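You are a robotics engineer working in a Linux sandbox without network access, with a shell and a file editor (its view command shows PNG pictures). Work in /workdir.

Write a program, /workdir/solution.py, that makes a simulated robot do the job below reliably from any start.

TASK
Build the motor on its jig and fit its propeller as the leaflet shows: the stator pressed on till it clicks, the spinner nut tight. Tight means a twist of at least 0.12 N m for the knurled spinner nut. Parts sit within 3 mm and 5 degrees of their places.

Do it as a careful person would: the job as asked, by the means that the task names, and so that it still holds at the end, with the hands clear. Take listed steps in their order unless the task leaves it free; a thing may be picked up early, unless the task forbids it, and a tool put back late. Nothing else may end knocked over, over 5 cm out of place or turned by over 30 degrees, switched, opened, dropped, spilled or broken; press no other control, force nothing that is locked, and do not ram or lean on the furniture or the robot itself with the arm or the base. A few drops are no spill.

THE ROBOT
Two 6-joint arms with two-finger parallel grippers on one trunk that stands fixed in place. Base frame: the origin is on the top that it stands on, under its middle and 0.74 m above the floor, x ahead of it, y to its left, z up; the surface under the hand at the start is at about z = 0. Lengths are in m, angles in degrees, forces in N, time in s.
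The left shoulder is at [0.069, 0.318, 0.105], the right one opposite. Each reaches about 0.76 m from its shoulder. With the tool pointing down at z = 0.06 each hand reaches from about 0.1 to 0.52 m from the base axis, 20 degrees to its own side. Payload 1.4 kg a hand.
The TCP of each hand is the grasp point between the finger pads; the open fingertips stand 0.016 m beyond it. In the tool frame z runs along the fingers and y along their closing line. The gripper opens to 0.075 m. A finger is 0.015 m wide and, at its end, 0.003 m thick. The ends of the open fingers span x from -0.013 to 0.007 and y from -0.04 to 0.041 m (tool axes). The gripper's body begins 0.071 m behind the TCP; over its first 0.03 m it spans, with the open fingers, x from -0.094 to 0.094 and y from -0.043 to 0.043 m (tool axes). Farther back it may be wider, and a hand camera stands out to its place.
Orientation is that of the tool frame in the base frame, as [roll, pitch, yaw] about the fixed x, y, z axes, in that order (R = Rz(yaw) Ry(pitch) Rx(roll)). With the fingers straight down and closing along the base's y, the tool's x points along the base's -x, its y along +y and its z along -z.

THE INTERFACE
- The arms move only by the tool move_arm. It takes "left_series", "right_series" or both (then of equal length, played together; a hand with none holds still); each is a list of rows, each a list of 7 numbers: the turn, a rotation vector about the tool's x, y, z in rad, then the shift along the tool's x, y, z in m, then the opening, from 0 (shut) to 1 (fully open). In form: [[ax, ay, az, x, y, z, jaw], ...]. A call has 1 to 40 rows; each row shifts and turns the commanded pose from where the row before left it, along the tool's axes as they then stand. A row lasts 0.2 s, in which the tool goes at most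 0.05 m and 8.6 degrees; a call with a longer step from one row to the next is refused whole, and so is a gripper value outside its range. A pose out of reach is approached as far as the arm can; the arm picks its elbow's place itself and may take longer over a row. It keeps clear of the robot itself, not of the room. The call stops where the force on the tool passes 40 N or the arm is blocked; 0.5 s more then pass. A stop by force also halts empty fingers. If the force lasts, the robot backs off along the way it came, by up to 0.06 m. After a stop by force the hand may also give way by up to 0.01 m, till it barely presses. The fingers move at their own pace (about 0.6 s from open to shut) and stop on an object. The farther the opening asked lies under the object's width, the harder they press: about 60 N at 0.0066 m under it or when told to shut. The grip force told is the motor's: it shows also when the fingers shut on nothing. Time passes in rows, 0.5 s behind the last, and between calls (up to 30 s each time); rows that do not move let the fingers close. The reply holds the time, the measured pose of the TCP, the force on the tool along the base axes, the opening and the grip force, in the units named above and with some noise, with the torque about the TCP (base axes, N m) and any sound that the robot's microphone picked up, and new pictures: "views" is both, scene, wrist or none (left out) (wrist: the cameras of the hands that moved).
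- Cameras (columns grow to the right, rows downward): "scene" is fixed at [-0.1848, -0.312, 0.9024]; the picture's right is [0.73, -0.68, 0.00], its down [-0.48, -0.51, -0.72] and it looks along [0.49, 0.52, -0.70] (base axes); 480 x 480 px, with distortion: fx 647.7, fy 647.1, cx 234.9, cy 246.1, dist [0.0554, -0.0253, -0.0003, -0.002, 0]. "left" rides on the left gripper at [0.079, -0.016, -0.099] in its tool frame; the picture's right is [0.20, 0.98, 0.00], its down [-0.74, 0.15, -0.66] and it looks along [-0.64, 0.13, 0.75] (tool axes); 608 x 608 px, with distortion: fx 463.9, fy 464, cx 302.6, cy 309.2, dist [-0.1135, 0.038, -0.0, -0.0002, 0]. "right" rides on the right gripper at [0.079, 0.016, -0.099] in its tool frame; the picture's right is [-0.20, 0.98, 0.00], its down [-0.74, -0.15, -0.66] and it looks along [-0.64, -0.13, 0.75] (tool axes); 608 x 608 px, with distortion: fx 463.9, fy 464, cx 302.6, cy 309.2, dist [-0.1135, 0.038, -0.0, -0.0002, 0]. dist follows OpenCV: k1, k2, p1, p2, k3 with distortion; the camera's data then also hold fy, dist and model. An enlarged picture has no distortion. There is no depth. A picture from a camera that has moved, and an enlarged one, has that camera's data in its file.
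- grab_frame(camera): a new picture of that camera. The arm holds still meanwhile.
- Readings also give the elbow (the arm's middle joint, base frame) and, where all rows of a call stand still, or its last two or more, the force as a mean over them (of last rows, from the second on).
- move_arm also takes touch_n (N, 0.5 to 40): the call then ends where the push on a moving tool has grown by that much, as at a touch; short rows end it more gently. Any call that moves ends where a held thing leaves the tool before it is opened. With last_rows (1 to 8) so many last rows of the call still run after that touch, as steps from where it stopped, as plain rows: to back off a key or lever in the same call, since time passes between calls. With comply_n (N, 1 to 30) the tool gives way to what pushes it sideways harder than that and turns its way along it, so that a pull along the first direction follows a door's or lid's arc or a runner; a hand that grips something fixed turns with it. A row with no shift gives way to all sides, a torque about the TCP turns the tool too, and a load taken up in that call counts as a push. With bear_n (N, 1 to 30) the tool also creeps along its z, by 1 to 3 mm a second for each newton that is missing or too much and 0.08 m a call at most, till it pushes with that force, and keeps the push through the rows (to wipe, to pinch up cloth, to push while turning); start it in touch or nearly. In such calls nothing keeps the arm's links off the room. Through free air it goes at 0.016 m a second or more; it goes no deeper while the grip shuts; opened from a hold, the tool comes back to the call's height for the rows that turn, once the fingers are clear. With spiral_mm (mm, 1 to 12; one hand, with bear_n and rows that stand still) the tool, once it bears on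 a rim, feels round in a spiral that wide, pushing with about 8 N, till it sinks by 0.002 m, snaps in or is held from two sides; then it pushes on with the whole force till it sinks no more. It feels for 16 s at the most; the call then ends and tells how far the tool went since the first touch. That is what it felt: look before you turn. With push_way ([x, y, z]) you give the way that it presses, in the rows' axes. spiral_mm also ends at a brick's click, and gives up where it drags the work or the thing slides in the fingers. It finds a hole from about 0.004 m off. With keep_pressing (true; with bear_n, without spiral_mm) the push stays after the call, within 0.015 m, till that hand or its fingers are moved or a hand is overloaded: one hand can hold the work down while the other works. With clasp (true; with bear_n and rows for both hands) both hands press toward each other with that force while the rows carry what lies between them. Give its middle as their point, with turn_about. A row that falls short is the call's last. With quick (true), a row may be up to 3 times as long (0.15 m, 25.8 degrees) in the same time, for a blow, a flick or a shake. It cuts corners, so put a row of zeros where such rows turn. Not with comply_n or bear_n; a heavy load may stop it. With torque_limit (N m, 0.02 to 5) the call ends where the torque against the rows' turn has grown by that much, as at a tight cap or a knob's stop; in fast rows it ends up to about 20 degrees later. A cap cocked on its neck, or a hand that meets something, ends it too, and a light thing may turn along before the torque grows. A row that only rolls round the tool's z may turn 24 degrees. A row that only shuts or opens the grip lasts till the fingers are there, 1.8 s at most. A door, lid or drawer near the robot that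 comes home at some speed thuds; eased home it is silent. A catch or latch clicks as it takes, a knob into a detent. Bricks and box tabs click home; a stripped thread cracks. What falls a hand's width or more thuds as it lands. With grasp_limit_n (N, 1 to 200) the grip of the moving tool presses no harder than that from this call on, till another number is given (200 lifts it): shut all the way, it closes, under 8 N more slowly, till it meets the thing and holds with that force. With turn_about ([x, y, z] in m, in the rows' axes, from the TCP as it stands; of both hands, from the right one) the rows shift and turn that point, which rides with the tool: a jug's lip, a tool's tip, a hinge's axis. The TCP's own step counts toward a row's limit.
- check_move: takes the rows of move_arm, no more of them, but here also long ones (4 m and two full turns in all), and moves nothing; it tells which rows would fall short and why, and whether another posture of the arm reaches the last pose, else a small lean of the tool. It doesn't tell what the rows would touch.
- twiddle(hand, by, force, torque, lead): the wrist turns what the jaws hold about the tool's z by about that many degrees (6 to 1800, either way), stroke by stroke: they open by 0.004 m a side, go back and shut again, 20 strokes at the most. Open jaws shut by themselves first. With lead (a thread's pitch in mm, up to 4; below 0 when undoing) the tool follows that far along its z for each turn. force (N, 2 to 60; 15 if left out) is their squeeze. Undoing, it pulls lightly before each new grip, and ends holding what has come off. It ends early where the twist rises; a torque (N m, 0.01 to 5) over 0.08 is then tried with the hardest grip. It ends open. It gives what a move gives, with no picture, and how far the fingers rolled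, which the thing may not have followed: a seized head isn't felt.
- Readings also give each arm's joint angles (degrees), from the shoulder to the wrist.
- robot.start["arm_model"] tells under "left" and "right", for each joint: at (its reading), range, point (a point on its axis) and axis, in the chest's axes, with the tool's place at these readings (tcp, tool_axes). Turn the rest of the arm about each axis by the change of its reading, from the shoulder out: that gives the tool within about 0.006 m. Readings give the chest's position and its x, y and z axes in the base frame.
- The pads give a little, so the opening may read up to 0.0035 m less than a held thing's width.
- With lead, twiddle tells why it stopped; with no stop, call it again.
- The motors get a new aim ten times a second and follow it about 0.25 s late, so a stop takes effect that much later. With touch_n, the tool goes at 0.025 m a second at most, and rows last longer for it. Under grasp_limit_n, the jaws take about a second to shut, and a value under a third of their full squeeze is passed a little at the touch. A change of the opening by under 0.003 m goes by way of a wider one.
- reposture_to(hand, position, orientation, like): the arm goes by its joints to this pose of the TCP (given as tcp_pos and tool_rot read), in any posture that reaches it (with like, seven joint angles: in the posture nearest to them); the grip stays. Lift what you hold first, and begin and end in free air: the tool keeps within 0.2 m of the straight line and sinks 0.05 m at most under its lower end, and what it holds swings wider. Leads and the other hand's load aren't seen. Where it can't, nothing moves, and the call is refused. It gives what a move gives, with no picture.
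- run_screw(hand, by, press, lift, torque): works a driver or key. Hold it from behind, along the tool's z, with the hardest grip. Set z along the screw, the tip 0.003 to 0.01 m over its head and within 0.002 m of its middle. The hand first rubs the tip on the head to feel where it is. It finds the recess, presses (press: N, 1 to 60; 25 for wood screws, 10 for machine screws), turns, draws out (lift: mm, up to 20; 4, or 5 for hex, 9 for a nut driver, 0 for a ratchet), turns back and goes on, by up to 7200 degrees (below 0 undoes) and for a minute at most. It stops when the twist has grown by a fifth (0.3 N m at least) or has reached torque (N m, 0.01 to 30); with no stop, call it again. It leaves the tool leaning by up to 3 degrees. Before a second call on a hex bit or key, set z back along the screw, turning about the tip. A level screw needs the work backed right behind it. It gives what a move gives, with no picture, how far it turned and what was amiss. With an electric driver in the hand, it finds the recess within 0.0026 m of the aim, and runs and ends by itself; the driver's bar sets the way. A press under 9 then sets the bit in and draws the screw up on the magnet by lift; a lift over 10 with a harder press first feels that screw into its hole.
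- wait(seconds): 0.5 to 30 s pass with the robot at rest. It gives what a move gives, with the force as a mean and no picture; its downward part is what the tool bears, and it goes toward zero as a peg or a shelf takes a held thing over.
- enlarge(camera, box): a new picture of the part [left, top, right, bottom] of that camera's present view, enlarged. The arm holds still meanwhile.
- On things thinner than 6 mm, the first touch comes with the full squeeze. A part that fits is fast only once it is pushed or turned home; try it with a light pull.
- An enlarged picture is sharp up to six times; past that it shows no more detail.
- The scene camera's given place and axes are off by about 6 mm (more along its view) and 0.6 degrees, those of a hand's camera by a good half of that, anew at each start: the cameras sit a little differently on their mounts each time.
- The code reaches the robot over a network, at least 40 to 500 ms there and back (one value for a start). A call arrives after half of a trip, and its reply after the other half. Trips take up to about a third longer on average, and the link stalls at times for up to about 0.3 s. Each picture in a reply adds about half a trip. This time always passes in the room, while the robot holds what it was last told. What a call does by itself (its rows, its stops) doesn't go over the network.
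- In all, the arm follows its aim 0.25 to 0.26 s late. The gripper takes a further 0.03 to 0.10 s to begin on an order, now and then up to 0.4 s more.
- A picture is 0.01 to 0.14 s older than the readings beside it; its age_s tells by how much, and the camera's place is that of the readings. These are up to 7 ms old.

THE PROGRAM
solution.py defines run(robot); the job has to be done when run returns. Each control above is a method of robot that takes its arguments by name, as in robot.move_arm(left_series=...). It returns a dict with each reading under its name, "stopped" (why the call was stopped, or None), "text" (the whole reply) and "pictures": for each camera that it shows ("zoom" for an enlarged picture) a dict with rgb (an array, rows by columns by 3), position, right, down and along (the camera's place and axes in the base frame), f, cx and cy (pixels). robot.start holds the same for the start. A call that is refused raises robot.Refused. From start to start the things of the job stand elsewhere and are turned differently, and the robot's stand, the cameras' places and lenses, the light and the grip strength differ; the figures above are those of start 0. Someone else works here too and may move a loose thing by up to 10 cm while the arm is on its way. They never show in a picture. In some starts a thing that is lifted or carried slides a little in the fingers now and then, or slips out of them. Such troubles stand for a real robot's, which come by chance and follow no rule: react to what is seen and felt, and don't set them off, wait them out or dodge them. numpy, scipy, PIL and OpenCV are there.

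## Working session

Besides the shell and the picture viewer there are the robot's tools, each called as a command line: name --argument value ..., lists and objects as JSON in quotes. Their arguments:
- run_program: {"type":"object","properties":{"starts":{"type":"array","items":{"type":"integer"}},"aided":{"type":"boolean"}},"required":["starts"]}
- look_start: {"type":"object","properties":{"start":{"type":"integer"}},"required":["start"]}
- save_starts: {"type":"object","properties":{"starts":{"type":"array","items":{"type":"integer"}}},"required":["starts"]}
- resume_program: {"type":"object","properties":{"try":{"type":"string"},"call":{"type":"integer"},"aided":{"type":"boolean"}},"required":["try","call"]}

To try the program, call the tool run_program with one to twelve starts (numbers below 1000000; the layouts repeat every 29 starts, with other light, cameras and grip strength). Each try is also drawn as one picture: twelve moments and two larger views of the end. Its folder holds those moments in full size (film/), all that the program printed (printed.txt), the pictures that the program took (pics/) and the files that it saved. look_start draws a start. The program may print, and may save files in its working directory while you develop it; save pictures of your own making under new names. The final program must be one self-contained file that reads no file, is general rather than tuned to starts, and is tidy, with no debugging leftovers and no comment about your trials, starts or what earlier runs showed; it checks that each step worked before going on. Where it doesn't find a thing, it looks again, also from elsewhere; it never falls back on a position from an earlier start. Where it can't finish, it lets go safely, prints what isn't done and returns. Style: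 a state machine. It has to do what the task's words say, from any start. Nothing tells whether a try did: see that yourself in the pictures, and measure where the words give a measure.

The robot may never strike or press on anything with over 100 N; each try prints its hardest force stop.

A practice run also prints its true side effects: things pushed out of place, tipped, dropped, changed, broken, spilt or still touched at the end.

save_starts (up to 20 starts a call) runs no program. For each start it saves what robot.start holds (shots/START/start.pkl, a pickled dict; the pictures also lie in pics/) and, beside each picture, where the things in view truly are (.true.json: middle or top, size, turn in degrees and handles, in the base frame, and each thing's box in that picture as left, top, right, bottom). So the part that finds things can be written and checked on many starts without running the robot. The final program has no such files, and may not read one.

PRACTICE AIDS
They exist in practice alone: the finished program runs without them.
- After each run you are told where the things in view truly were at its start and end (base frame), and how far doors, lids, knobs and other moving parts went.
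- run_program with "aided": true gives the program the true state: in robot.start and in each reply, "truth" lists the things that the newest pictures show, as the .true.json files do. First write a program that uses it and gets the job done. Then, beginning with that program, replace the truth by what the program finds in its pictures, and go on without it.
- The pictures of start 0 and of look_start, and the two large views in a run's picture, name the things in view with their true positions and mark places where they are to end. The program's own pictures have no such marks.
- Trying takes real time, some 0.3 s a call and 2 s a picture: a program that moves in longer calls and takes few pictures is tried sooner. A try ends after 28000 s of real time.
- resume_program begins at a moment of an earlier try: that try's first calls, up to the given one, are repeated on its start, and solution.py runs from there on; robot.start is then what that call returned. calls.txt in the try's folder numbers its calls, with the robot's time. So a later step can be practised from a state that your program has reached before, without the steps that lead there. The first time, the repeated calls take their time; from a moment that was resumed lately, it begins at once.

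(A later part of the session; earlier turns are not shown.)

```bash
cd /workdir; cat src/g_job.py
```

```text
# ---------------------------------------------------------------- the job

TIGHTENING_TORQUE, BRACING_FORCE = 0.2, 18.0
RUNNING_DOWN = 1550 * DEG
MOST_SETBACKS, MOST_VIEWS, MOST_STROKES = 8, 30, 45


class State(Enum):
    WAKE = auto()      # raise the hands and calibrate their cameras
    SCOUT = auto()     # find the jig and the leaflet
    GAUGE = auto()     # calibrate the arms on the jig
    SURVEY = auto()    # find all the parts
    FIND = auto()      # search until the next part has been sighted
    INSPECT = auto()   # look at it closely and choose a grasp
    GRASP = auto()
    RELAY = auto()     # set it down where the building arm can take it well
    FIT = auto()       # put it on the motor
    CHECK = auto()     # see that it is home
    SCREW = auto()     # one stroke of running the nut down
    BRACE = auto()     # hold the rotor with the other hand
    TIGHTEN = auto()   # one stroke of the nut against the held rotor
    ALIGN = auto()     # set the propeller as the leaflet shows it
    RECOVER = auto()   # free the hands after a setback
    FINISH = auto()
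    DONE = auto()


class Job:
    """The state machine. Each state is the method of that name, and gives the next state."""

    def __init__(self, robot):
        self.link = Link(robot)
        self.arms = [Arm(self.link, side) for side in ('left', 'right')]
        self.plan = Planner(self.arms)
        self.builder, self.helper = self.arms
        self.carrier, self.seen, self.axes, self.direct = None, None, None, False
        self.pictures, self.focus, self.views, self.relays = [], None, 0, 0
        self.setbacks, self.resume, self.given_up, self.last_resorts = 0, None, False, 0
        self.blade_way, self.turned, self.brace_yaw, self.stroke, self.strokes = None, 0.0, None, None, []
        self.clicked, self.tight, self.aligned = False, False, False

    def run(self):
        state = State.WAKE
        while state is not State.DONE:
            try:
                state = getattr(self, state.name.lower())()
            except (Trouble, ValueError, RuntimeError) as trouble:
                state = self.setback(state, trouble)

    @property
    def bench(self):
        return self.plan.bench

    @property
    def step(self):
        """The part that is next, and its height when it is home."""
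        return STEPS[min(len(self.plan.motor), len(STEPS) - 1)]

    # -- looking

    def go(self, arm, goal):
        self.plan.park(self.plan.other(arm))
        self.plan.travel(arm, goal)

    def go_and_face(self, arm, point, distance, turn=0.0):
        self.go(arm, cheapest([self.plan.viewpoint(arm, point, distance, turn)], 'place to look from'))

    def look_about(self, arm, kinds):
        view = arm.look()
        self.bench.digest(view, arm.screens(), kinds)
        self.pictures.append((arm, arm.read_pose(), view))
        view.maps.clear()
        jig = self.plan.jig if self.plan.jig is not None else getattr(self.bench.best(JIG), 'frame', None)
        if jig is not None:
            self.bench.find_leaflet(jig[:3, 3])
        if self.plan.motor:
            self.bench.forget(self.plan.jig[:3, 3], 0.02)

    def look_further(self, focus, radius, kinds):
        arm, tool = self.plan.next_view(focus, radius)
        arm.opening = FULL_OPENING
        self.go(arm, tool)
        self.look_about(arm, kinds)
        self.views += 1

    def wanted(self):
        return [kind for kind in PARTS if any(kind is part for part, _ in STEPS[len(self.plan.motor):])]

    def match(self, view, kind, guess, spread, screens, tilt=0.03):
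        """The pose of a thing within spread of the guess, and how clearly it is there."""
        shape = kind.shape
        slack = (0.006, 0.006, min(spread, 0.012), tilt, tilt, 0.05 if shape.symmetry else 0.001)
        best = locate(view, shape, [guess], spread, slack, screens)
        if best[1] < kind.clear + 0.25 and shape.symmetry:
            guesses = [guess @ upright(0, 0, 0, turn) for turn in wrap(shape.turns, shape.symmetry * DEG)]
            best = max(best, locate(view, shape, guesses, spread, slack, screens), key=lambda found: found[1])
        if best[1] < kind.clear + 0.25 and kind in RINGS:
            middle, flat = carry(guess, (0, 0, kind.height / 2)), upright(*guess[:3, 3])
            for tilted in (16 * DEG, 32 * DEG):
                guesses = [swung(flat, middle, level_way(way * DEG) * tilted) for way in range(0, 360, 30)]
                found = locate(view, shape, guesses, spread, (*slack[:3], 0.2, 0.2, 0.001), screens)
                best = max(best, found, key=lambda found: found[1])
        return best[:2]

    def sight(self, arm, kind, guess, spread, screens=(), tilt=0.03):
        """Measure a thing from an enlarged picture, looking wider if it is not clear at once."""
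        for reach in (spread, max(2.5 * spread, 0.012)):
            view = arm.look_at(carry(guess, (0, 0, kind.height / 2)), np.hypot(kind.radius, kind.height / 2) + reach + 0.002)
            frame, support = self.match(view, kind, guess, reach, [*arm.screens(), *screens], tilt)
            if support > kind.clear:
                return frame
        raise Trouble(f'the {kind.name} is not to be seen where it should be')

    def sight_blades(self, arm, guess, screens=()):
        """The propeller's pose, from a picture that takes in its blades."""
        view, shape = arm.look(), PROPELLER.outline
        guesses = [guess @ upright(0, 0, 0, turn) for turn in wrap(shape.turns, np.pi)]
        frame, support, _ = locate(view, shape, guesses, 0.005, (0.004, 0.004, 0.002, 0.03, 0.03, 0.05), [*arm.screens(), *screens])
        if support < 0.25:
            raise Trouble("the propeller's blades are not to be seen")
        return frame

    def motor_screens(self, without=None):
        """What the jig and the parts on it hide."""
        parts = [(kind.cover, self.plan.jig @ frame) for kind, frame in self.plan.motor if kind is not without]
        return parts if without is FOOT else parts + [(JIG.cover, self.plan.jig)]

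    def sight_motor(self, arm, spread, screens=()):
        """Measure the jig; gives its frame, moved over to the stud if the bell is on."""
        plan, parts = self.plan, dict(self.plan.motor)
        try:
            plan.jig = self.sight(arm, SEAT if parts else JIG, plan.jig, spread, [*self.motor_screens(FOOT), *screens], 0.02)
        except Trouble:
            if BELL not in parts:
                raise
            bell = self.sight(arm, BELL, plan.jig @ parts[BELL], spread, [*self.motor_screens(BELL), *screens])
            plan.jig = shifted(plan.jig, bell[:3, 3] - (plan.jig @ parts[BELL])[:3, 3])
        if BELL not in parts:
            return plan.jig
        guess = plan.jig @ parts[BELL]
        view = arm.look_at(carry(guess, (0, 0, 0.03)), 0.042)
        bell, support = self.match(view, BELL, guess, 0.002, [*arm.screens(), *self.motor_screens(BELL), *screens])
        if support < BELL.clear:
            return plan.jig
        self.remember(BELL, bell)
        return pose(carry(bell, (0, 0, BELL.height)) - plan.jig[:3, 2] * NUT.mouth, plan.jig[:3, :3])

    def remember(self, kind, frame):
        self.plan.motor = [(part, inverse(self.plan.jig) @ frame if part is kind else old) for part, old in self.plan.motor]

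    def sight_held(self, arm, screens=()):
        """Measure the held part, which may have slid or swung between the fingers."""
        if not arm.grips(arm.held):
            raise Trouble(f'the {arm.held.name} is no longer between the fingers')
        kind, frame, screens = arm.held, arm.tool @ arm.hold, [*arm.screens(), *screens]
        for spread in (0.002, 0.008):
            view = arm.look_at(carry(frame, (0, 0, kind.height / 2)), np.hypot(kind.radius, kind.height / 2) + spread + 0.002)
            found, support = self.match(view, kind, frame, spread, screens)
            if support > kind.clear:
                break
            if support > 0.6 * kind.clear and np.linalg.norm(found[:3, 3] - frame[:3, 3]) < 0.002:
                return frame
        else:
            pivot, hinge = carry(arm.tool, (0, 0, 0.012)), arm.tool[:3, 1]
            swings = [swung(frame, pivot, hinge * angle * DEG) for angle in (-50, -36, -23, -11, 11, 23, 36, 50)]
            found, support = max((self.match(view, kind, guess, 0.005, screens, 0.12) for guess in swings), key=lambda fit: fit[1])
            if support < kind.clear:
                raise Trouble(f'the {kind.name} is not to be seen between the fingers')
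        arm.hold = inverse(arm.tool) @ found
        return found

    def compare(self, spread=0.003):
        """The frame of the motor's axis, and the held part's pose in it."""
        arm = self.builder
        part = self.sight_held(arm, self.motor_screens())
        axis = self.sight_motor(arm, spread, [(arm.held.cover, part)])
        return axis, inverse(axis) @ part

    # -- getting to know the bench

    def wake(self):
        scene = View(self.link.robot.start['pictures']['scene'])
        self.bench.digest(scene, [], [JIG], farthest=1.5)
        self.pictures = [(None, None, scene)]
        self.focus = self.bench.best(JIG).place if self.bench.best(JIG) else scene.on_plane(scene.centre, 0.0)
        for arm in self.arms:
            polar = to_polar(arm.base, arm.tool)
            high = arm.raised(polar[0], roll=polar[5])
            if arm.tool[2, 3] < 0.2:
                arm.move(from_polar(arm.base, polar + (0, -0.03, 0.05, -10 * DEG, 0, 0)), high)
            arm.move(high)
        for arm in self.arms:
            self.plan.park(arm)
            for turn in (-25, -45, 0):
                if arm.calibrate_camera():
                    break
                self.go(arm, arm.raised(turn * DEG * arm.outward, 20 * DEG))
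            else:
                raise Trouble(f'the {arm.side} camera does not show its fingertips clearly')
        self.bench.searched[:] = 0
        return State.SCOUT

    def scout(self):
        jig = self.bench.best(JIG)
        if jig and self.views >= 2 and (self.bench.leaflet or self.views >= 10):
            self.plan.jig = jig.frame
            self.builder, self.helper = sorted(self.arms, key=lambda arm: apart(arm.base, jig.place))
            return State.GAUGE
        if self.views >= 24:
            self.views = 0
            raise Trouble('the jig is not to be found')
        self.look_further(jig.place + (0.12, 0, 0) if jig else self.focus, 0.25, [JIG])
        return State.SCOUT

    def gauge(self):
        plan, looks = self.plan, []
        for arm, distance, turn in ((self.helper, 0.34, 80), (self.helper, 0.34, -80), (self.builder, 0.34, 80),
                                    (self.builder, 0.3, -80), (self.builder, 0.2, 0)):
            turn += (0, 40, -40)[self.setbacks % 3]
            self.go_and_face(arm, carry(plan.jig, (0, 0, 0.02)), distance, turn * DEG)
            self.bench.sightings = []
            self.look_about(arm, [JIG])
            if self.bench.best(JIG):
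                seen = self.sight(arm, JIG, self.bench.best(JIG).frame, 0.005, tilt=0.08)
                looks.append((arm, arm.read_pose(), inverse(arm.tool) @ seen))
                plan.jig = calibrate_arms(self.arms, looks, seen)
        if len(looks) < 4 or not self.bench.best(JIG):
            self.resume, self.views = State.SCOUT, 0
            raise Trouble('the jig is not to be seen from all sides')
        plan.jig = self.builder.tool @ looks[-1][2]
        leaflet, plan.bench = self.bench.leaflet, Bench(doubt=0.003)
        self.bench.leaflet = leaflet
        for arm, read, view in self.pictures:
            if arm:
                view.frame = arm.corrected(read) @ arm.mount
            self.bench.digest(view, [(gripper(round(FULL_OPENING / MM)), arm.corrected(read))] if arm else [], PARTS if arm else [])
        self.bench.find_leaflet(plan.jig[:3, 3])
        self.focus, self.views, self.setbacks = plan.jig[:3, 3], 0, 0
        return State.SURVEY

    def survey(self):
        sure = [seen.kind for seen in self.bench.sightings if seen.merit > 0.5]
        if all(kind in sure for kind in PARTS) or self.views >= 12:
            self.views = 0
            return State.FIND
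        self.look_further(self.focus, 0.35, PARTS)
        return State.SURVEY

    # -- fetching a part

    def find(self):
        kind, _ = self.step
        if self.views >= MOST_VIEWS:
            self.given_up = True
            raise Trouble(f'the {kind.name} is not to be found')
        self.seen = self.bench.best(kind)
        if self.seen and self.seen.merit > 0.48 - 0.025 * self.views:
            return State.INSPECT
        if self.views % 10 == 9:
            self.bench.mistakes, self.plan.visited = [], []
            self.bench.search_anew(self.focus)
        self.bench.doubt = 0.003 if self.views < 6 else 0.02
        self.look_further(self.focus, 0.15 + 0.02 * self.views, self.wanted() if self.views < 6 else [kind])
        return State.FIND

    def choose_grasp(self, kind, frame, arms):
        """Straight to the jig if the building arm can; else the best grasp of any, to set the part down first."""
        options = []
        if self.builder in arms and tilt_of(frame) < 12 * DEG:
            options.append((*self.plan.grasp(self.builder, kind, frame, True), self.builder, True))
        for arm in arms:
            cost, axes = self.plan.grasp(arm, kind, frame, False)
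            options.append((cost + 2 + 3 * self.relays, axes, arm, False))
        self.axes, self.carrier, self.direct = cheapest(options, f'way to grasp the {kind.name}')

    def inspect(self):
        kind, expected = self.seen.kind, self.seen
        self.focus, turn = expected.place, (0, 60, -60)[self.setbacks % 3] * DEG
        try:
            self.choose_grasp(kind, expected.frame, self.arms)
        except Trouble:
            self.carrier = min(self.arms, key=lambda arm: apart(arm.base, expected.place))
        options = []
        for arm in self.arms:
            arm.opening = FULL_OPENING
            cost, tool = self.plan.viewpoint(arm, expected.place + UP * kind.height / 2, 0.3 if kind is PROPELLER else 0.23, turn)
            options.append((cost + 4 * (arm is not self.carrier), arm, tool))
        try:
            arm, tool = cheapest(options, f'place to look at the {kind.name} from')
        except Trouble:
            return self.discard(expected)
        self.go(arm, tool)
        self.bench.sightings = [seen for seen in self.bench.sightings if seen is not expected]
        self.look_about(arm, self.wanted())
        near = [seen.frame for seen in self.bench.sightings if seen.kind is kind and apart(seen.place, expected.place) < 0.035]
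        try:
            frame = self.sight(arm, kind, near[0] if near else expected.frame, 0.01)
            if kind is PROPELLER:
                frame = upright(*frame[:3, 3], heading(self.sight_blades(arm, frame)))
        except Trouble:
            return self.discard(expected)
        if kind is PROPELLER and self.blade_way is None:
< truncated lines 305-459 >
...sh(-UP * 0.003)
                axis, part = self.compare()
            if kind is PROPELLER and kind.mouth - part[2, 3] < kind.catch and arm.tool[2, 3] - arm.aim[2, 3] > press - force + 0.0025:
                part = self.resting_on(axis, part, kind.mouth)
            depth, aside = kind.mouth - part[2, 3], np.hypot(*part[:2, 3])
            if aside < 0.7 * MM and depth > -0.002 if kind is NUT else depth > kind.catch and aside < 0.003:
                return
            lift, gain = force + 0.008, 0.7
            drop = lift + np.clip(press - (arm.tool[2, 3] - arm.aim[2, 3]) - depth, -0.004, 0.004)
        raise Trouble(f'the {kind.name} does not slip on')

    def resting_on(self, axis, part, height):
        """A picture tells a part's direction better than its distance: move it along the line of sight to that height."""
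        line = part[:3, 3] - carry(inverse(axis) @ self.builder.tool, self.builder.mount[:3, 3])
        return shifted(part, line * (height - part[2, 3]) / line[2])

    def hook_on(self, axis, yaw):
        """Bring the stator in tilted, hook the low side of its bore on the tube, and swing it level."""
        arm, tilt = self.builder, 9 * DEG
        for attempt in range(6):
            low = level_way(arm.azimuth(axis[:3, 3]) + (np.pi, np.pi / 2)[attempt % 2])
            hinge = np.cross(UP, low)

            def goal(height, aside):
                point = carry(axis, (0, 0, STATOR.mouth)) + UP * height + low * aside
                return swung(holding(arm.hold, point, yaw, axis[:3, 2]), point, hinge * tilt)

            arm.move(goal(0.011, 0.011))
            arm.move(goal(0.008, 0.010))
            axis, _ = self.compare()
            arm.push(goal(0.004, 0.007)[:3, 3] - arm.tool[:3, 3], stride=0.001)
            for _ in range(3):
                if arm.tool[2, 3] > goal(0.005, 0.007)[2, 3]:
                    arm.push(UP * (goal(0.004, 0.007)[2, 3] - arm.tool[2, 3]))
            axis, _ = self.compare()
            arm.push(goal(0, 0.003)[:3, 3] - arm.tool[:3, 3], -0.010 * low - 0.003 * UP, stride=0.001)
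            middle = (arm.aim @ arm.hold)[:3, 3]
            arm.follow((shifted(swung(arm.aim, middle, -hinge * tilt), 0.002 * (low - UP)), 0.0006))
            axis, part = self.compare()
            if STATOR.mouth - part[2, 3] > STATOR.catch and np.hypot(*part[:2, 3]) < 0.002:
                arm.follow((pose((*arm.tool[:2, 3], arm.aim[2, 3]), arm.aim[:3, :3]), 0.002))
                return
            arm.relax()
            arm.push(UP * 0.014, stride=0.003)
        raise Trouble('the stator does not slip on')

    def push_home(self, rest):
        """Push the part down till it is home; the stator must also click."""
        arm, kind = self.builder, self.builder.held
        self.link.heard.discard('snap')
        left = (inverse(self.plan.jig) @ arm.tool @ arm.hold)[2, 3] - rest
        for force in (9, 14, 20, 26) if kind is STATOR else (4, 7, 10, 14):
            arm.push(-UP * (left + force * MM - (arm.tool[2, 3] - arm.aim[2, 3])))
            left = self.compare()[1][2, 3] - rest
            self.clicked |= kind is STATOR and 'snap' in self.link.heard
            if left < kind.blur and (kind is not STATOR or self.clicked):
                return
            arm.push(*(0.003 * level_way(way * DEG) for way in (0, 120, 180, 240, 300, 0, 60, 180)), stride=0.002)
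        raise Trouble(f'the {kind.name} does not go home')

    def start_thread(self):
        """Give the nut its first turn, and try it with a light pull."""
        arm = self.builder
        lean = -np.arcsin(arm.tool[2, 0])
        _, last = self.plan.stroke(arm, lean, self.plan.obstacles(arm, spare=self.plan.jig[:3, 3]))
        angle = np.clip((facing(arm.tool) - last + 0.5) % (2 * np.pi) - 0.5, 30 * DEG, 200 * DEG)
        self.twist_nut((arm.tool @ arm.hold)[:3, 3], angle)
        arm.push(UP * 0.005)
        _, part = self.compare()
        if part[2, 3] > NUT.mouth + 0.002 or np.hypot(*part[:2, 3]) > 0.0015:
            self.resume = State.FIT
            raise Trouble('the nut has not caught the thread')
        arm.push(-UP * 0.005)
        self.turned = angle

    def in_place(self, part):
        """Whether the step's part is home at that pose on the motor; the nut only has to stand on its thread."""
        kind, rest = self.step
        high = part[2, 3] - (kind.mouth if kind is NUT else rest)
        return high < kind.blur + 0.001 and np.hypot(*part[:2, 3]) < 0.003 and tilt_of(part) < 6 * DEG

    def check(self):
        arm, (kind, rest) = self.builder, self.step
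        arm.opening = FULL_OPENING
        for turn in (0, 70):
            self.go_and_face(arm, carry(self.plan.jig, (0, 0, rest)), 0.2, turn * DEG)
            axis = self.sight_motor(arm, 0.005)
            view = arm.look_at(carry(axis, (0, 0, (rest + kind.mouth + kind.height) / 2)), kind.radius + 0.018)
            screens, start = [*arm.screens(), *self.motor_screens()], axis
            if kind is PROPELLER:
                start = axis @ upright(0, 0, 0, heading(inverse(axis) @ self.sight_blades(arm, shifted(axis, UP * rest))))
            fits = [self.match(view, kind, start @ upright(0, 0, height), 0.002, screens)
                    for height in np.arange(rest, kind.mouth + 0.003, 0.005)]
            frame, support = max(fits, key=lambda found: found[1] + 0.15 * self.in_place(inverse(axis) @ found[0]))
            if support > 0.8 * kind.clear:
                break
        else:
            self.bench.search_anew(axis[:3, 3])
            self.resume = State.FIND
            raise Trouble(f'the {kind.name} is not to be seen on the motor')
        if not self.in_place(inverse(axis) @ frame):
            self.seen, self.resume = Sighting(kind, frame, 1.0), State.GRASP
            self.choose_grasp(kind, frame, [arm])
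            raise Trouble(f'the {kind.name} does not sit in its place')
        self.plan.motor.append((kind, inverse(self.plan.jig) @ frame))
        self.bench.sightings = [seen for seen in self.bench.sightings if seen.kind in self.wanted()]
        self.bench.mistakes, self.pictures = [], []
        self.plan.visited, self.plan.grasps_tried, self.plan.shyness = [], [], 0.0
        self.focus, self.views, self.setbacks, self.relays = axis[:3, 3], 0, 0, 0
        return State.SCREW if kind is NUT else State.FIND

    # -- the nut

    def twist_nut(self, middle, angle, pace=7 * DEG, press=0.008, **options):
        """Turn the gripped nut clockwise, pressing lightly; gives whether the torque limit ended the turn."""
        arm = self.builder
        start = shifted(arm.tool, -UP * press)
        arm.follow((start, 0.003))
        turns = np.linspace(0, -angle, int(abs(angle) / pace) + 2)[1:]
        stopped = arm.follow(*((swung(start, middle, UP * turn), 0.02) for turn in turns), **options)
        arm.relax()
        return stopped

    def turn_nut(self, stroke, angle=np.inf, **options):
        """Grip the nut, turn it clockwise by up to that angle, and let go; gives how far it went and whether it was stopped."""
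        arm, screens, (lean, first, last) = self.builder, self.motor_screens(NUT), stroke
        angle = min(angle, first - last)
        first = (first + last + angle) / 2
        axes, frame = fingers_down(first, lean), self.plan.jig @ dict(self.plan.motor)[NUT]
        arm.opening = NUT.width + 0.014
        if np.linalg.norm(arm.tool[:3, 3] - carry(frame, (0, 0, 0.022))) < 0.015:
            azimuth = arm.azimuth(frame[:3, 3])
            now = first + wrap(facing(arm.tool) - azimuth) - wrap(first - azimuth)
            yaws = np.linspace(now, first, int(abs(first - now) / (7 * DEG)) + 2)
            arm.move(*(tipped(carry(frame, (0, 0, NUT.tips + 0.003)), fingers_down(yaw, lean)) for yaw in yaws))
        else:
            frame = self.come_over(arm, NUT, frame, axes, screens)
        frame = self.close_on(arm, NUT, frame, axes, screens)
        self.remember(NUT, frame)
        before, middle = facing(arm.tool), frame[:3, 3] - arm.tool[:3, 1] * (inverse(arm.tool) @ frame)[1, 3]
        stopped = self.twist_nut(middle, angle, torque_limit=TIGHTENING_TORQUE, **options)
        arm.set_jaws(NUT.width + 0.014)
        return wrap(before - facing(arm.tool) - angle / 2) + angle / 2, stopped

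    def screw(self):
        """Pressing keeps the rotor from turning along until the nut is down."""
        if self.turned >= RUNNING_DOWN:
            return State.BRACE
        self.plan.park(self.helper)
        angle, stopped = self.turn_nut(self.plan.free_stroke(self.builder), RUNNING_DOWN - self.turned + 30 * DEG, press=0.011)
        self.turned += angle
        return State.BRACE if stopped else State.SCREW

    def look_down(self):
        """Measure the motor from above; gives the propeller's turn on the jig."""
        arm, plan = self.builder, self.plan
        arm.move(plan.aloft(arm, arm.tool, 0.125), stride=0.02)
        self.go_and_face(arm, carry(plan.jig, (0, 0, 0.08)), 0.22, (0, 60, -60)[self.setbacks % 3] * DEG)
        axis = self.sight_motor(arm, 0.005)
        self.remember(NUT, self.sight(arm, NUT, axis @ upright(0, 0, dict(plan.motor)[NUT][2, 3]), 0.004, self.motor_screens(NUT)))
        frame = self.sight_blades(arm, axis @ upright(0, 0, dict(STEPS)[PROPELLER]), self.motor_screens(PROPELLER))
        self.remember(PROPELLER, frame)
        return heading(inverse(plan.jig) @ frame)

    def set_blades(self, goal, tolerance):
        """The nut, once it is down, turns the rotor and the propeller along; it is only ever turned clockwise."""
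        for _ in range(6):
            miss = (self.look_down() - goal + tolerance) % np.pi - tolerance
            if miss < tolerance:
                return
            self.turn_nut(self.plan.free_stroke(self.builder), miss, pace=(5 if miss > 30 * DEG else 2) * DEG, press=0.004)
        raise Trouble('the propeller does not turn along with the nut')

    def brace(self):
        """Press the open fingertips of the other hand on the bell's side, between the blades."""
        arm, plan = self.helper, self.plan
        arm.opening = WEDGE_OPENING
        yaw, self.stroke = plan.bracing(arm, self.builder)
        self.set_blades(yaw - heading(plan.jig), 15 * DEG)
        jig, motor = plan.jig, plan.motor
        try:
            self.go_and_face(arm, carry(jig, (0, 0, 0.04)), 0.22, (0, 40, -40)[self.setbacks % 3] * DEG)
            self.sight_motor(arm, 0.012)
            start, near, touch = (plan.wedge(yaw, away) for away in (0.045, 0.009, 0.0))
        finally:
            plan.jig, plan.motor = jig, motor
        plan.travel(arm, plan.aloft(arm, start, CRUISE - 0.02))
        arm.settle(start, 0.008)
        self.brace_yaw, self.strokes = yaw, []
        arm.settle(near, 0.006)
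        arm.play([np.zeros(6)] * 14, bear_n=BRACING_FORCE, push_way=(level_way(yaw) @ arm.tool[:3, :3]).tolist(), keep_pressing=True)
        miss = carry(arm.tool, (0, 0, FINGERTIP)) - carry(touch, (0, 0, FINGERTIP))
        if abs(miss @ level_way(yaw)) > 0.01 or np.linalg.norm(miss) > 0.015:
            raise Trouble('the fingertips do not rest on the bell')
        return State.TIGHTEN

    def release_brace(self):
        if self.brace_yaw is not None:
            arm, yaw, self.brace_yaw = self.helper, self.brace_yaw, None
            back = shifted(arm.tool, UP * 0.005 - level_way(yaw) * 0.045)
            arm.move(back, self.plan.aloft(arm, back, CRUISE), stride=0.01)

    def tighten(self):
        """The nut is tight when it stops the hand twice running, and hardly moves the second time."""
        before = self.helper.tool[:3, 3]
        angle, stopped = self.turn_nut(self.stroke, pace=2.5 * DEG)
        self.strokes.append(stopped)
        if np.linalg.norm(self.helper.tool[:3, 3] - before) > 0.01:
            raise Trouble('the hand has slipped on the bell')
        if self.strokes[-2:] == [True, True] and angle < 12 * DEG:
            self.tight = True
            return State.ALIGN
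        if len(self.strokes) > MOST_STROKES or sum(self.strokes) > 6:
            raise Trouble('the nut does not come tight')
        return State.TIGHTEN

    def align(self):
        self.release_brace()
        self.plan.park(self.helper)
        self.set_blades(self.blade_way, 3 * DEG)
        self.aligned = True
        if dict(self.plan.motor)[NUT][2, 3] > dict(STEPS)[NUT] + 0.0025:
            self.tight, self.aligned, self.resume = False, False, State.BRACE
            raise Trouble('the nut has stopped before it is down')
        return State.FINISH

    # -- setbacks and the end

    def setback(self, state, trouble):
        print(f'{state.name}: {trouble}')
        self.setbacks += 1
        if isinstance(trouble, Blocked):
            self.plan.shyness += 0.012
        if state is State.FINISH:
            self.last_resorts += 1
            return State.FINISH if self.last_resorts < 4 else self.report()
        if self.resume is None:
            self.resume = {State.INSPECT: State.FIND, State.GRASP: State.FIND, State.RELAY: State.FIND,
                           State.FIT: State.CHECK, State.TIGHTEN: State.BRACE}.get(state, state)
        return State.FINISH if self.given_up or self.setbacks > MOST_SETBACKS else State.RECOVER

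    def back_off(self, arm):
        """Rise clear of the work; gives whether the hand still has a part."""
        if arm.held and arm.grips(arm.held):
            arm.relax()
            arm.move(self.plan.aloft(arm, arm.tool, arm.lowest(arm.tool) + 0.03), stride=0.004)
            return True
        if arm.held:
            self.focus = arm.tool[:3, 3]
            self.bench.search_anew(self.focus)
        if not arm.parked:
            self.let_go(arm, 0.03)
        return False

    def recover(self):
        """A part still in the hand is set down and taken anew."""
        self.release_brace()
        for arm in self.arms:
            if self.back_off(arm):
                self.carrier, self.resume = arm, State.FIT if self.resume is State.FIT else State.RELAY
        state, self.resume = self.resume, None
        return state

    def finish(self):
        """Leave both hands empty and clear; a part that cannot be carried off is set down where it is."""
        self.release_brace()
        for arm in self.arms:
            if self.last_resorts == 0 and self.back_off(arm):
                self.set_down(arm)
            elif arm.held:
                arm.touch_down()
                self.let_go(arm, 0.03)
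        for arm in self.arms:
            self.plan.park(arm)
        return self.report()

    def report(self):
        undone = [f'fit the {kind.name}' for kind, _ in STEPS[len(self.plan.motor):]]
        undone += [] if self.tight else ['tighten the nut']
        undone += [] if self.aligned else ['set the propeller square']
        print('Not done: ' + ', '.join(undone) if undone else 'The motor is built and its nut is tight.')
        return State.DONE


def run(robot):
    Job(robot).run()
```

```bash
cd /workdir; sed -n 300,465p src/g_job.py; cat xg.py
```

```text
            if kind is PROPELLER:
                frame = upright(*frame[:3, 3], heading(self.sight_blades(arm, frame)))
        except Trouble:
            return self.discard(expected)
        if kind is PROPELLER and self.blade_way is None:
            self.blade_way = np.round((heading(frame) - heading(self.plan.jig)) / (np.pi / 2)) * np.pi / 2
        self.seen = Sighting(kind, frame, 1.0)
        self.bench.forget(self.seen.place, 0.015)
        self.bench.note(self.seen)
        self.choose_grasp(kind, frame, self.arms)
        return State.GRASP

    def discard(self, sighting):
        """The part is not where it seemed to be: it has been moved, or it never was there."""
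        self.bench.forget(sighting.place, 0.02)
        self.bench.mistakes.append(Sighting(sighting.kind, sighting.frame, min(sighting.merit, 0.55)))
        self.bench.search_anew(sighting.place)
        self.views += 1
        return State.FIND

    def close_on(self, arm, kind, frame, axes, screens=()):
        """Lower the open fingers round a thing that they are just over, and shut them; gives its pose."""
        aim = arm.aim
        for _ in range(3):
            sink = 0.6 * kind.radius * np.sin(tilt_of(frame)) if tilt_of(frame) > 12 * DEG else 0.0
            goal = tipped(carry(frame, (0, 0, kind.tips)) + UP * (0.003 * abs(axes[2, 0]) - sink), axes)
            if arm.tool[2, 3] > goal[2, 3] + 0.004:
                arm.move(shifted(goal, UP * 0.002), stride=0.008)
            arm.lower_to(goal[:3, 3], 0.3 * kind.leeway + 0.3 * MM)
            before, frame = frame, self.sight(arm, kind, frame, 0.003, screens, 0.02)
            miss = arm.tool[:3, 3] - goal[:3, 3] + before[:3, 3] - frame[:3, 3]
            if np.hypot(miss[0], miss[1]) < 0.003 and abs(miss[2]) < 0.6 * kind.leeway + 0.3 * MM:
                break
        if arm.aim is not aim:
            arm.ease()
        arm.set_jaws(0)
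        if not arm.grips(kind):
            raise Trouble(f'the fingers did not close on the {kind.name}')
        return frame

    def come_over(self, arm, kind, frame, axes, screens=()):
        """Bring the open fingers to just over where they will grip; gives the thing's pose."""
        hover = self.plan.aloft(arm, tipped(carry(frame, (0, 0, kind.tips)), axes), frame[2, 3] + kind.height + 0.016)
        self.plan.travel(arm, hover)
        frame = self.sight(arm, kind, frame, 0.008, screens)
        arm.settle(tipped(frame[:3, 3] + UP * (max(kind.tips, min(kind.height, 0.02)) + 0.007), axes), 0.02)
        return self.sight(arm, kind, frame, 0.003, screens)

    def grasp(self):
        arm, kind = self.carrier, self.seen.kind
        self.plan.grasps_tried.append((arm, self.seen.place, facing(self.axes)))
        self.plan.park(self.plan.other(arm))
        arm.opening = min(kind.width + 0.02, FULL_OPENING)
        frame = self.come_over(arm, kind, self.seen.frame, self.axes)
        for last in (False, False, True):
            frame = self.close_on(arm, kind, frame, self.axes)
            hold = inverse(arm.tool) @ frame
            hold[1, 3] = 0
            frame = arm.tool @ hold
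            if last or tilt_of(frame) > 12 * DEG or abs(carry(inverse(hold), (0, 0, FINGERTIP))[2] - kind.tips) < kind.leeway:
                break
            arm.set_jaws(kind.width + 0.02)
        arm.held, arm.hold = kind, hold
        self.bench.forget(frame[:3, 3], 0.02)
        arm.move(shifted(arm.tool, UP * 0.018), stride=0.005)
        self.sight_held(arm)
        self.plan.grasps_tried.pop()
        self.views = 0
        return State.FIT if self.direct else State.RELAY

    def let_go(self, arm, rise):
        spare = 0.007 if arm.held in (BEARING, SPACER) else 0.016
        arm.relax()
        arm.set_jaws(arm.reading('grip_width') + spare)
        arm.held = None
        arm.move(self.plan.aloft(arm, arm.tool, arm.lowest(arm.tool) + rise), stride=0.015)

    def set_down(self, arm):
        """Stand the held part on bare mat, looking at the place first."""
        kind, goal = arm.held, None
        for _ in range(3):
            before, goal = goal, self.plan.resting_place(arm, self.builder)
            if before is not None and apart(before[:3, 3], goal[:3, 3]) < 0.03:
                break
            self.go(arm, self.plan.aloft(arm, goal, CRUISE))
            try:
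                self.sight_held(arm)
            except Trouble:
                if not arm.grips(kind):
                    raise
            view = arm.look()
            self.bench.map_ground(view, view.in_plain_sight([*arm.screens(), (kind.cover, arm.tool @ arm.hold)], 24))
        arm.settle(shifted(goal, UP * 0.014), 0.015)
        arm.touch_down()
        frame = arm.tool @ arm.hold
        self.let_go(arm, kind.height + 0.01)
        return upright(*frame[:2, 3], 0, heading(frame))

    def relay(self):
        kind = self.carrier.held
        self.seen = Sighting(kind, self.set_down(self.carrier), 1.0)
        self.bench.note(self.seen)
        self.relays += 1
        if self.relays > 4:
            raise Trouble(f'the {kind.name} cannot be taken so that it can be fitted')
        return State.INSPECT

    # -- putting it on

    def fit(self):
        arm, (kind, rest) = self.builder, self.step
        cost, yaw = self.plan.fitting(arm, kind, arm.hold, self.plan.obstacles(arm, spare=self.plan.jig[:3, 3]))
        if not np.isfinite(cost):
            return State.RELAY
        self.go(arm, holding(arm.hold, carry(self.plan.jig, (0, 0, kind.mouth + 0.014)), yaw))
        axis, _ = self.compare(0.006)
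        if not self.held_well(arm):
            return State.RELAY
        if kind is STATOR:
            self.hook_on(axis, yaw)
        else:
            self.tap_in(axis, yaw)
        if kind is NUT:
            self.start_thread()
        elif kind not in (BEARING, SPACER):
            self.push_home(rest)
        self.let_go(arm, 0.025 if kind is not BELL else 0.045)
        return State.CHECK

    @staticmethod
    def held_well(arm):
        """Whether the part has stayed about where it was gripped."""
        kind, tips = arm.held, carry(inverse(arm.hold), (0, 0, FINGERTIP))
        skew = np.arccos(np.clip(-arm.hold[2, 2], -1, 1))
        lowest = kind.catch + 0.2 * MM if kind in (BEARING, SPACER) else kind.tips - kind.leeway - 0.004
        return skew < kind.lean + 8 * DEG and np.hypot(tips[0], tips[1]) < 0.007 and lowest < tips[2] < kind.tips + 0.006

    def tap_in(self, axis, yaw):
        """Set the part on the mouth again and again, correcting by sight, till it slips in."""
        arm, kind = self.builder, self.builder.held
        force = 0.012 if kind is BELL else 0.005 if kind in (BEARING, SPACER, NUT) else 0.007

        def goal(height):
            point = carry(axis, (0, 0, kind.mouth + height))
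            tool = holding(arm.hold, point, yaw, axis[:3, 2])
            twist = wrap(heading(axis) - heading(tool @ arm.hold), np.pi / 2) if kind is FOOT else 0.0
            return swung(tool, point, UP * twist)

        arm.settle(goal(0.008))
        miss = goal(0.003)[:3, 3] - arm.tool[:3, 3]
        arm.tap(miss, 0.006, 0.006 - miss[2])
        axis, part = self.compare()
        press = force + arm.tool[2, 3] - arm.aim[2, 3]
        lift, drop, gain = 0.006, 0.006 + part[2, 3] - kind.mouth + force, 0.8
        for _ in range(12):
            twist = -wrap(heading(part), np.pi / 2) if kind is FOOT else 0.0
            arm.tap(-gain * axis[:3, :2] @ part[:2, 3], lift, drop, 0.7 * twist)
            axis, part = self.compare()
            if 1.2 * MM < kind.mouth - part[2, 3] < kind.catch:
                arm.push(-UP * 0.003)
                axis, part = self.compare()
            if kind is PROPELLER and kind.mouth - part[2, 3] < kind.catch and arm.tool[2, 3] - arm.aim[2, 3] > press - force + 0.0025:
                part = self.resting_on(axis, part, kind.mouth)
            depth, aside = kind.mouth - part[2, 3], np.hypot(*part[:2, 3])
            if aside < 0.7 * MM and depth > -0.002 if kind is NUT else depth > kind.catch and aside < 0.003:
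                return


# ================================================================ development wrappers
import pickle, time, os, traceback
np.set_printoptions(precision=2, suppress=True, linewidth=200)
_out=open('out.txt','w'); _n=[0]; J=[None]
def now(): return J[0].link.state['t'] if J[0] else 0
def say(*a): print(f'{now():6.1f}',*a,file=_out,flush=True)
def mm(v): return np.round(np.asarray(v)*1e3,1)
def ax(F): return np.round(F[:2,2]/DEG,1)
def snap(tag,view,items=(),screens=(),**extra):
    _n[0]+=1; im=np.clip(view.rgb*1.3,0,255).astype(np.uint8)
    for k,(shape,frame) in enumerate(items):
        for p in Trace(view,shape,frame,screens).pixels: cv2.circle(im,tuple(int(round(c*16)) for c in p),14,[(255,0,255),(0,255,0)][k%2],-1,cv2.LINE_AA,4)
    cv2.putText(im,f'{_n[0]} {tag}',(5,18),0,0.6,(255,255,255),2)
    cv2.imwrite(f's{_n[0]:03d}.jpg',im[...,::-1]); return _n[0]
def wrap_method(cls,name,after=None,before=None):
    f=getattr(cls,name)
    def g(self,*a,**k):
        if before: before(self,*a,**k)
        r=f(self,*a,**k)
        if after: after(self,r,*a,**k)
        return r
    setattr(cls,name,g)
for s_ in State:
    if s_ is not State.DONE: wrap_method(Job,s_.name.lower(),before=lambda self,s_=s_:say('==',s_.name,self.step[0].name))
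wrap_method(Job,'setback',before=lambda self,state,t:say('!! TROUBLE',state.name,t,'' if isinstance(t,Trouble) else traceback.format_exc()))
def _match(self,r,view,kind,guess,spread,screens,tilt=0):
    n=snap(f'{kind.name} {r[1]:.2f}',view,[(kind.shape,r[0])],screens)
    say(f'   #{n}',kind.name,mm(r[0][:3,3]),'tilt',ax(r[0]),'yaw',round(heading(r[0])/DEG,1),'sup',round(r[1],2),'moved',mm(r[0][:3,3]-guess[:3,3]))
    if r[1]<kind.clear+.1: pickle.dump(dict(rgb=view.rgb,focal=view.focal,centre=view.centre,dist=view.dist,frame=view.frame,guess=guess,found=r[0],kind=kind.name,tools=[(a.tool,a.reading('grip_width')) for a in self.arms],jig=self.plan.jig,motor=[(k.name,f) for k,f in self.plan.motor]),open(f's{n:03d}.pkl','wb'))
wrap_method(Job,'match',_match)
def _cmp(self,r,*a):
    arm=self.builder; D=r[1]; say('REL',arm.held.name,mm(D[:3,3]),ax(D),'yaw',round(wrap(heading(D),np.pi/2)/DEG,1),'hold',mm(arm.hold[:3,3]),ax(arm.hold),'lag',mm(arm.tool[:3,3]-arm.aim[:3,3]),'F',arm.reading('contact_force'))
wrap_method(Job,'compare',_cmp)
def _about(self,r,arm,kinds):
    v=self.pictures[-1][2]; n=snap('about',v,[(s.kind.outline,s.frame) for s in self.bench.sightings],arm.screens())
    say(f'   #{n} about',arm.side,np.round(arm.reading('joint angles')),'leaflet',bool(self.bench.leaflet),' '.join(f"{s.kind.name.split()[-1][:4]}{np.round(s.place[:2]*1e3).astype(int)}{s.merit:.2f}" for s in self.bench.sightings if s.merit>.35))
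wrap_method(Job,'look_about',_about)
def _blades(self,r,arm,guess,screens=()):
    say('   blades',mm(r[:3,3]),ax(r),round(heading(r)/DEG,1))
wrap_method(Job,'sight_blades',_blades)
wrap_method(Job,'choose_grasp',lambda self,r,kind,frame,arms:say('   grasp by',self.carrier.side,'direct',self.direct,'roll',round(wrap(facing(self.axes)-self.carrier.azimuth(frame[:3,3]))/DEG),'lean',round(-np.arcsin(self.axes[2,0])/DEG),'strip',self.bench.strip_way(frame[:3,3]) if kind in RINGS else ''))
wrap_method(Job,'close_on',lambda self,r,arm,kind,*a:say('   closed',mm((inverse(arm.tool)@r)[:3,3]),'w',mm(arm.reading('grip_width')),arm.reading('finger_force')))
wrap_method(Job,'turn_nut',lambda self,r,*a,**k:say('   nut turned',round(r[0]/DEG,1),r[1],'total',round(self.turned/DEG)))
wrap_method(Planner,'viewpoint',lambda self,r,arm,*a:r[0]>4 and say('   viewpoint cost',arm.side,round(r[0],1)))
def _wedge(self,*a):
    h=self.helper; tips=carry(inverse(self.plan.jig),carry(h.tool,(0,0,FINGERTIP)))
    say('   wedge tips',mm(tips),'r',mm(np.hypot(*tips[:2])),'dip',round(-np.arcsin(h.tool[2,2])/DEG,1),'roll',round(np.arcsin(h.tool[2,1])/DEG,1),'low',mm(h.lowest(h.tool)),'w',mm(h.reading('grip_width')),'F',h.reading('contact_force'),'T',h.reading('wrist_torque'),'stroke',np.round(np.array(self.stroke or 0)/DEG))
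wrap_method(Job,'tighten',_wedge,_wedge)
wrap_method(Job,'gauge',lambda self,r:say('   offsets',*[np.r_[a.offsets[0]/DEG,a.offsets[1:3]/MM,a.offsets[3:]/DEG] for a in self.arms],mm(self.plan.jig[:3,3]),ax(self.plan.jig)))
def _route(self,r,arm,goal):
    ends=[arm.tool,*r,goal]; P=[p for a,b in zip(ends,ends[1:]) for p in arm.way(a,b,.03)]; O=self.obstacles(arm)
    say('   route',arm.side,len(r),'stops to',mm(goal[:3,3]),'crowd',round(max(self.crowding(arm,p,O) for p in P),2),'slack',round(min(arm.slack(p) for p in P),1))
wrap_method(Planner,'route',_route)
def _call(self,r,control,**k):
    if control=='move_arm':
        t=' | '.join(l for l in r['text'].split('\n') if not l.startswith(('left_','right_','chest','t:')) and 'joints allow' not in l)[:400]
        side='left' if 'left_series' in k else 'right'; F=np.array(r[side+'_contact_force'])
        if t.strip() or r['stopped'] or len(k)>1 or np.linalg.norm(F)>16: say('   reply',side,t,'F',F,'T',r[side+'_wrist_torque'],'roll',r[side+'_joint angles'][-1])
wrap_method(Link,'call',_call)
def run(robot):
    J[0]=job=Job(robot)
    try: job.run()
    except Exception: say(traceback.format_exc()); print(traceback.format_exc())
    say('END cpu',round(time.process_time()))
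PROBE=8
def truth(self):
    T={t['name'].split()[-1]:t for t in [t for c in ('scene',self.builder.side) for t in self.link.call('grab_frame',camera=c).get('truth',[])]}
    g=lambda k:(T[k].get('yaw'),T[k].get('centre')[2]) if k in T else None
    return f"nut {g('nut')} bell {g('bell')} washer {g('washer')} prop {g('propeller')}"
def _tighten(self):
    global TIGHTENING_TORQUE
    say('   TRUTH',truth(self)); _wedge(self); keep=TIGHTENING_TORQUE
    for lim in (0.06,0.1,0.15,0.2,0.26,0.33,0.42,0.55)[:PROBE]:
        TIGHTENING_TORQUE=lim
        for k in range(30 if lim<.07 else 2):
            a,st=self.turn_nut(self.stroke,pace=2.5*DEG)
            say('   PROBE',lim,round(a/DEG,1),st,truth(self),self.link.heard); _wedge(self)
            if st and (a<12*DEG or lim>.07): break
        if 'crack' in self.link.heard or not st: break
        if lim==0.2:
            for ul in (0.05,0.1,0.15,0.2):
                arm=self.builder; arm.set_jaws(0); b=facing(arm.tool); fr=self.plan.jig@dict(self.plan.motor)[NUT]
                s2=self.twist_nut(fr[:3,3]-arm.tool[:3,1]*(inverse(arm.tool)@fr)[1,3],-10*DEG,pace=1*DEG,torque_limit=ul)
                say('   PROBE UNDO',ul,s2,round(wrap(facing(arm.tool)-b)/DEG,1),truth(self))
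                if not s2: break
            arm.set_jaws(0.036)
    self.tight=True; TIGHTENING_TORQUE=keep
    return State.ALIGN
if PROBE:
    Job.tighten=_tighten
    wrap_method(Job,'screw',lambda self,r:say('   TRUTH',truth(self)))
```

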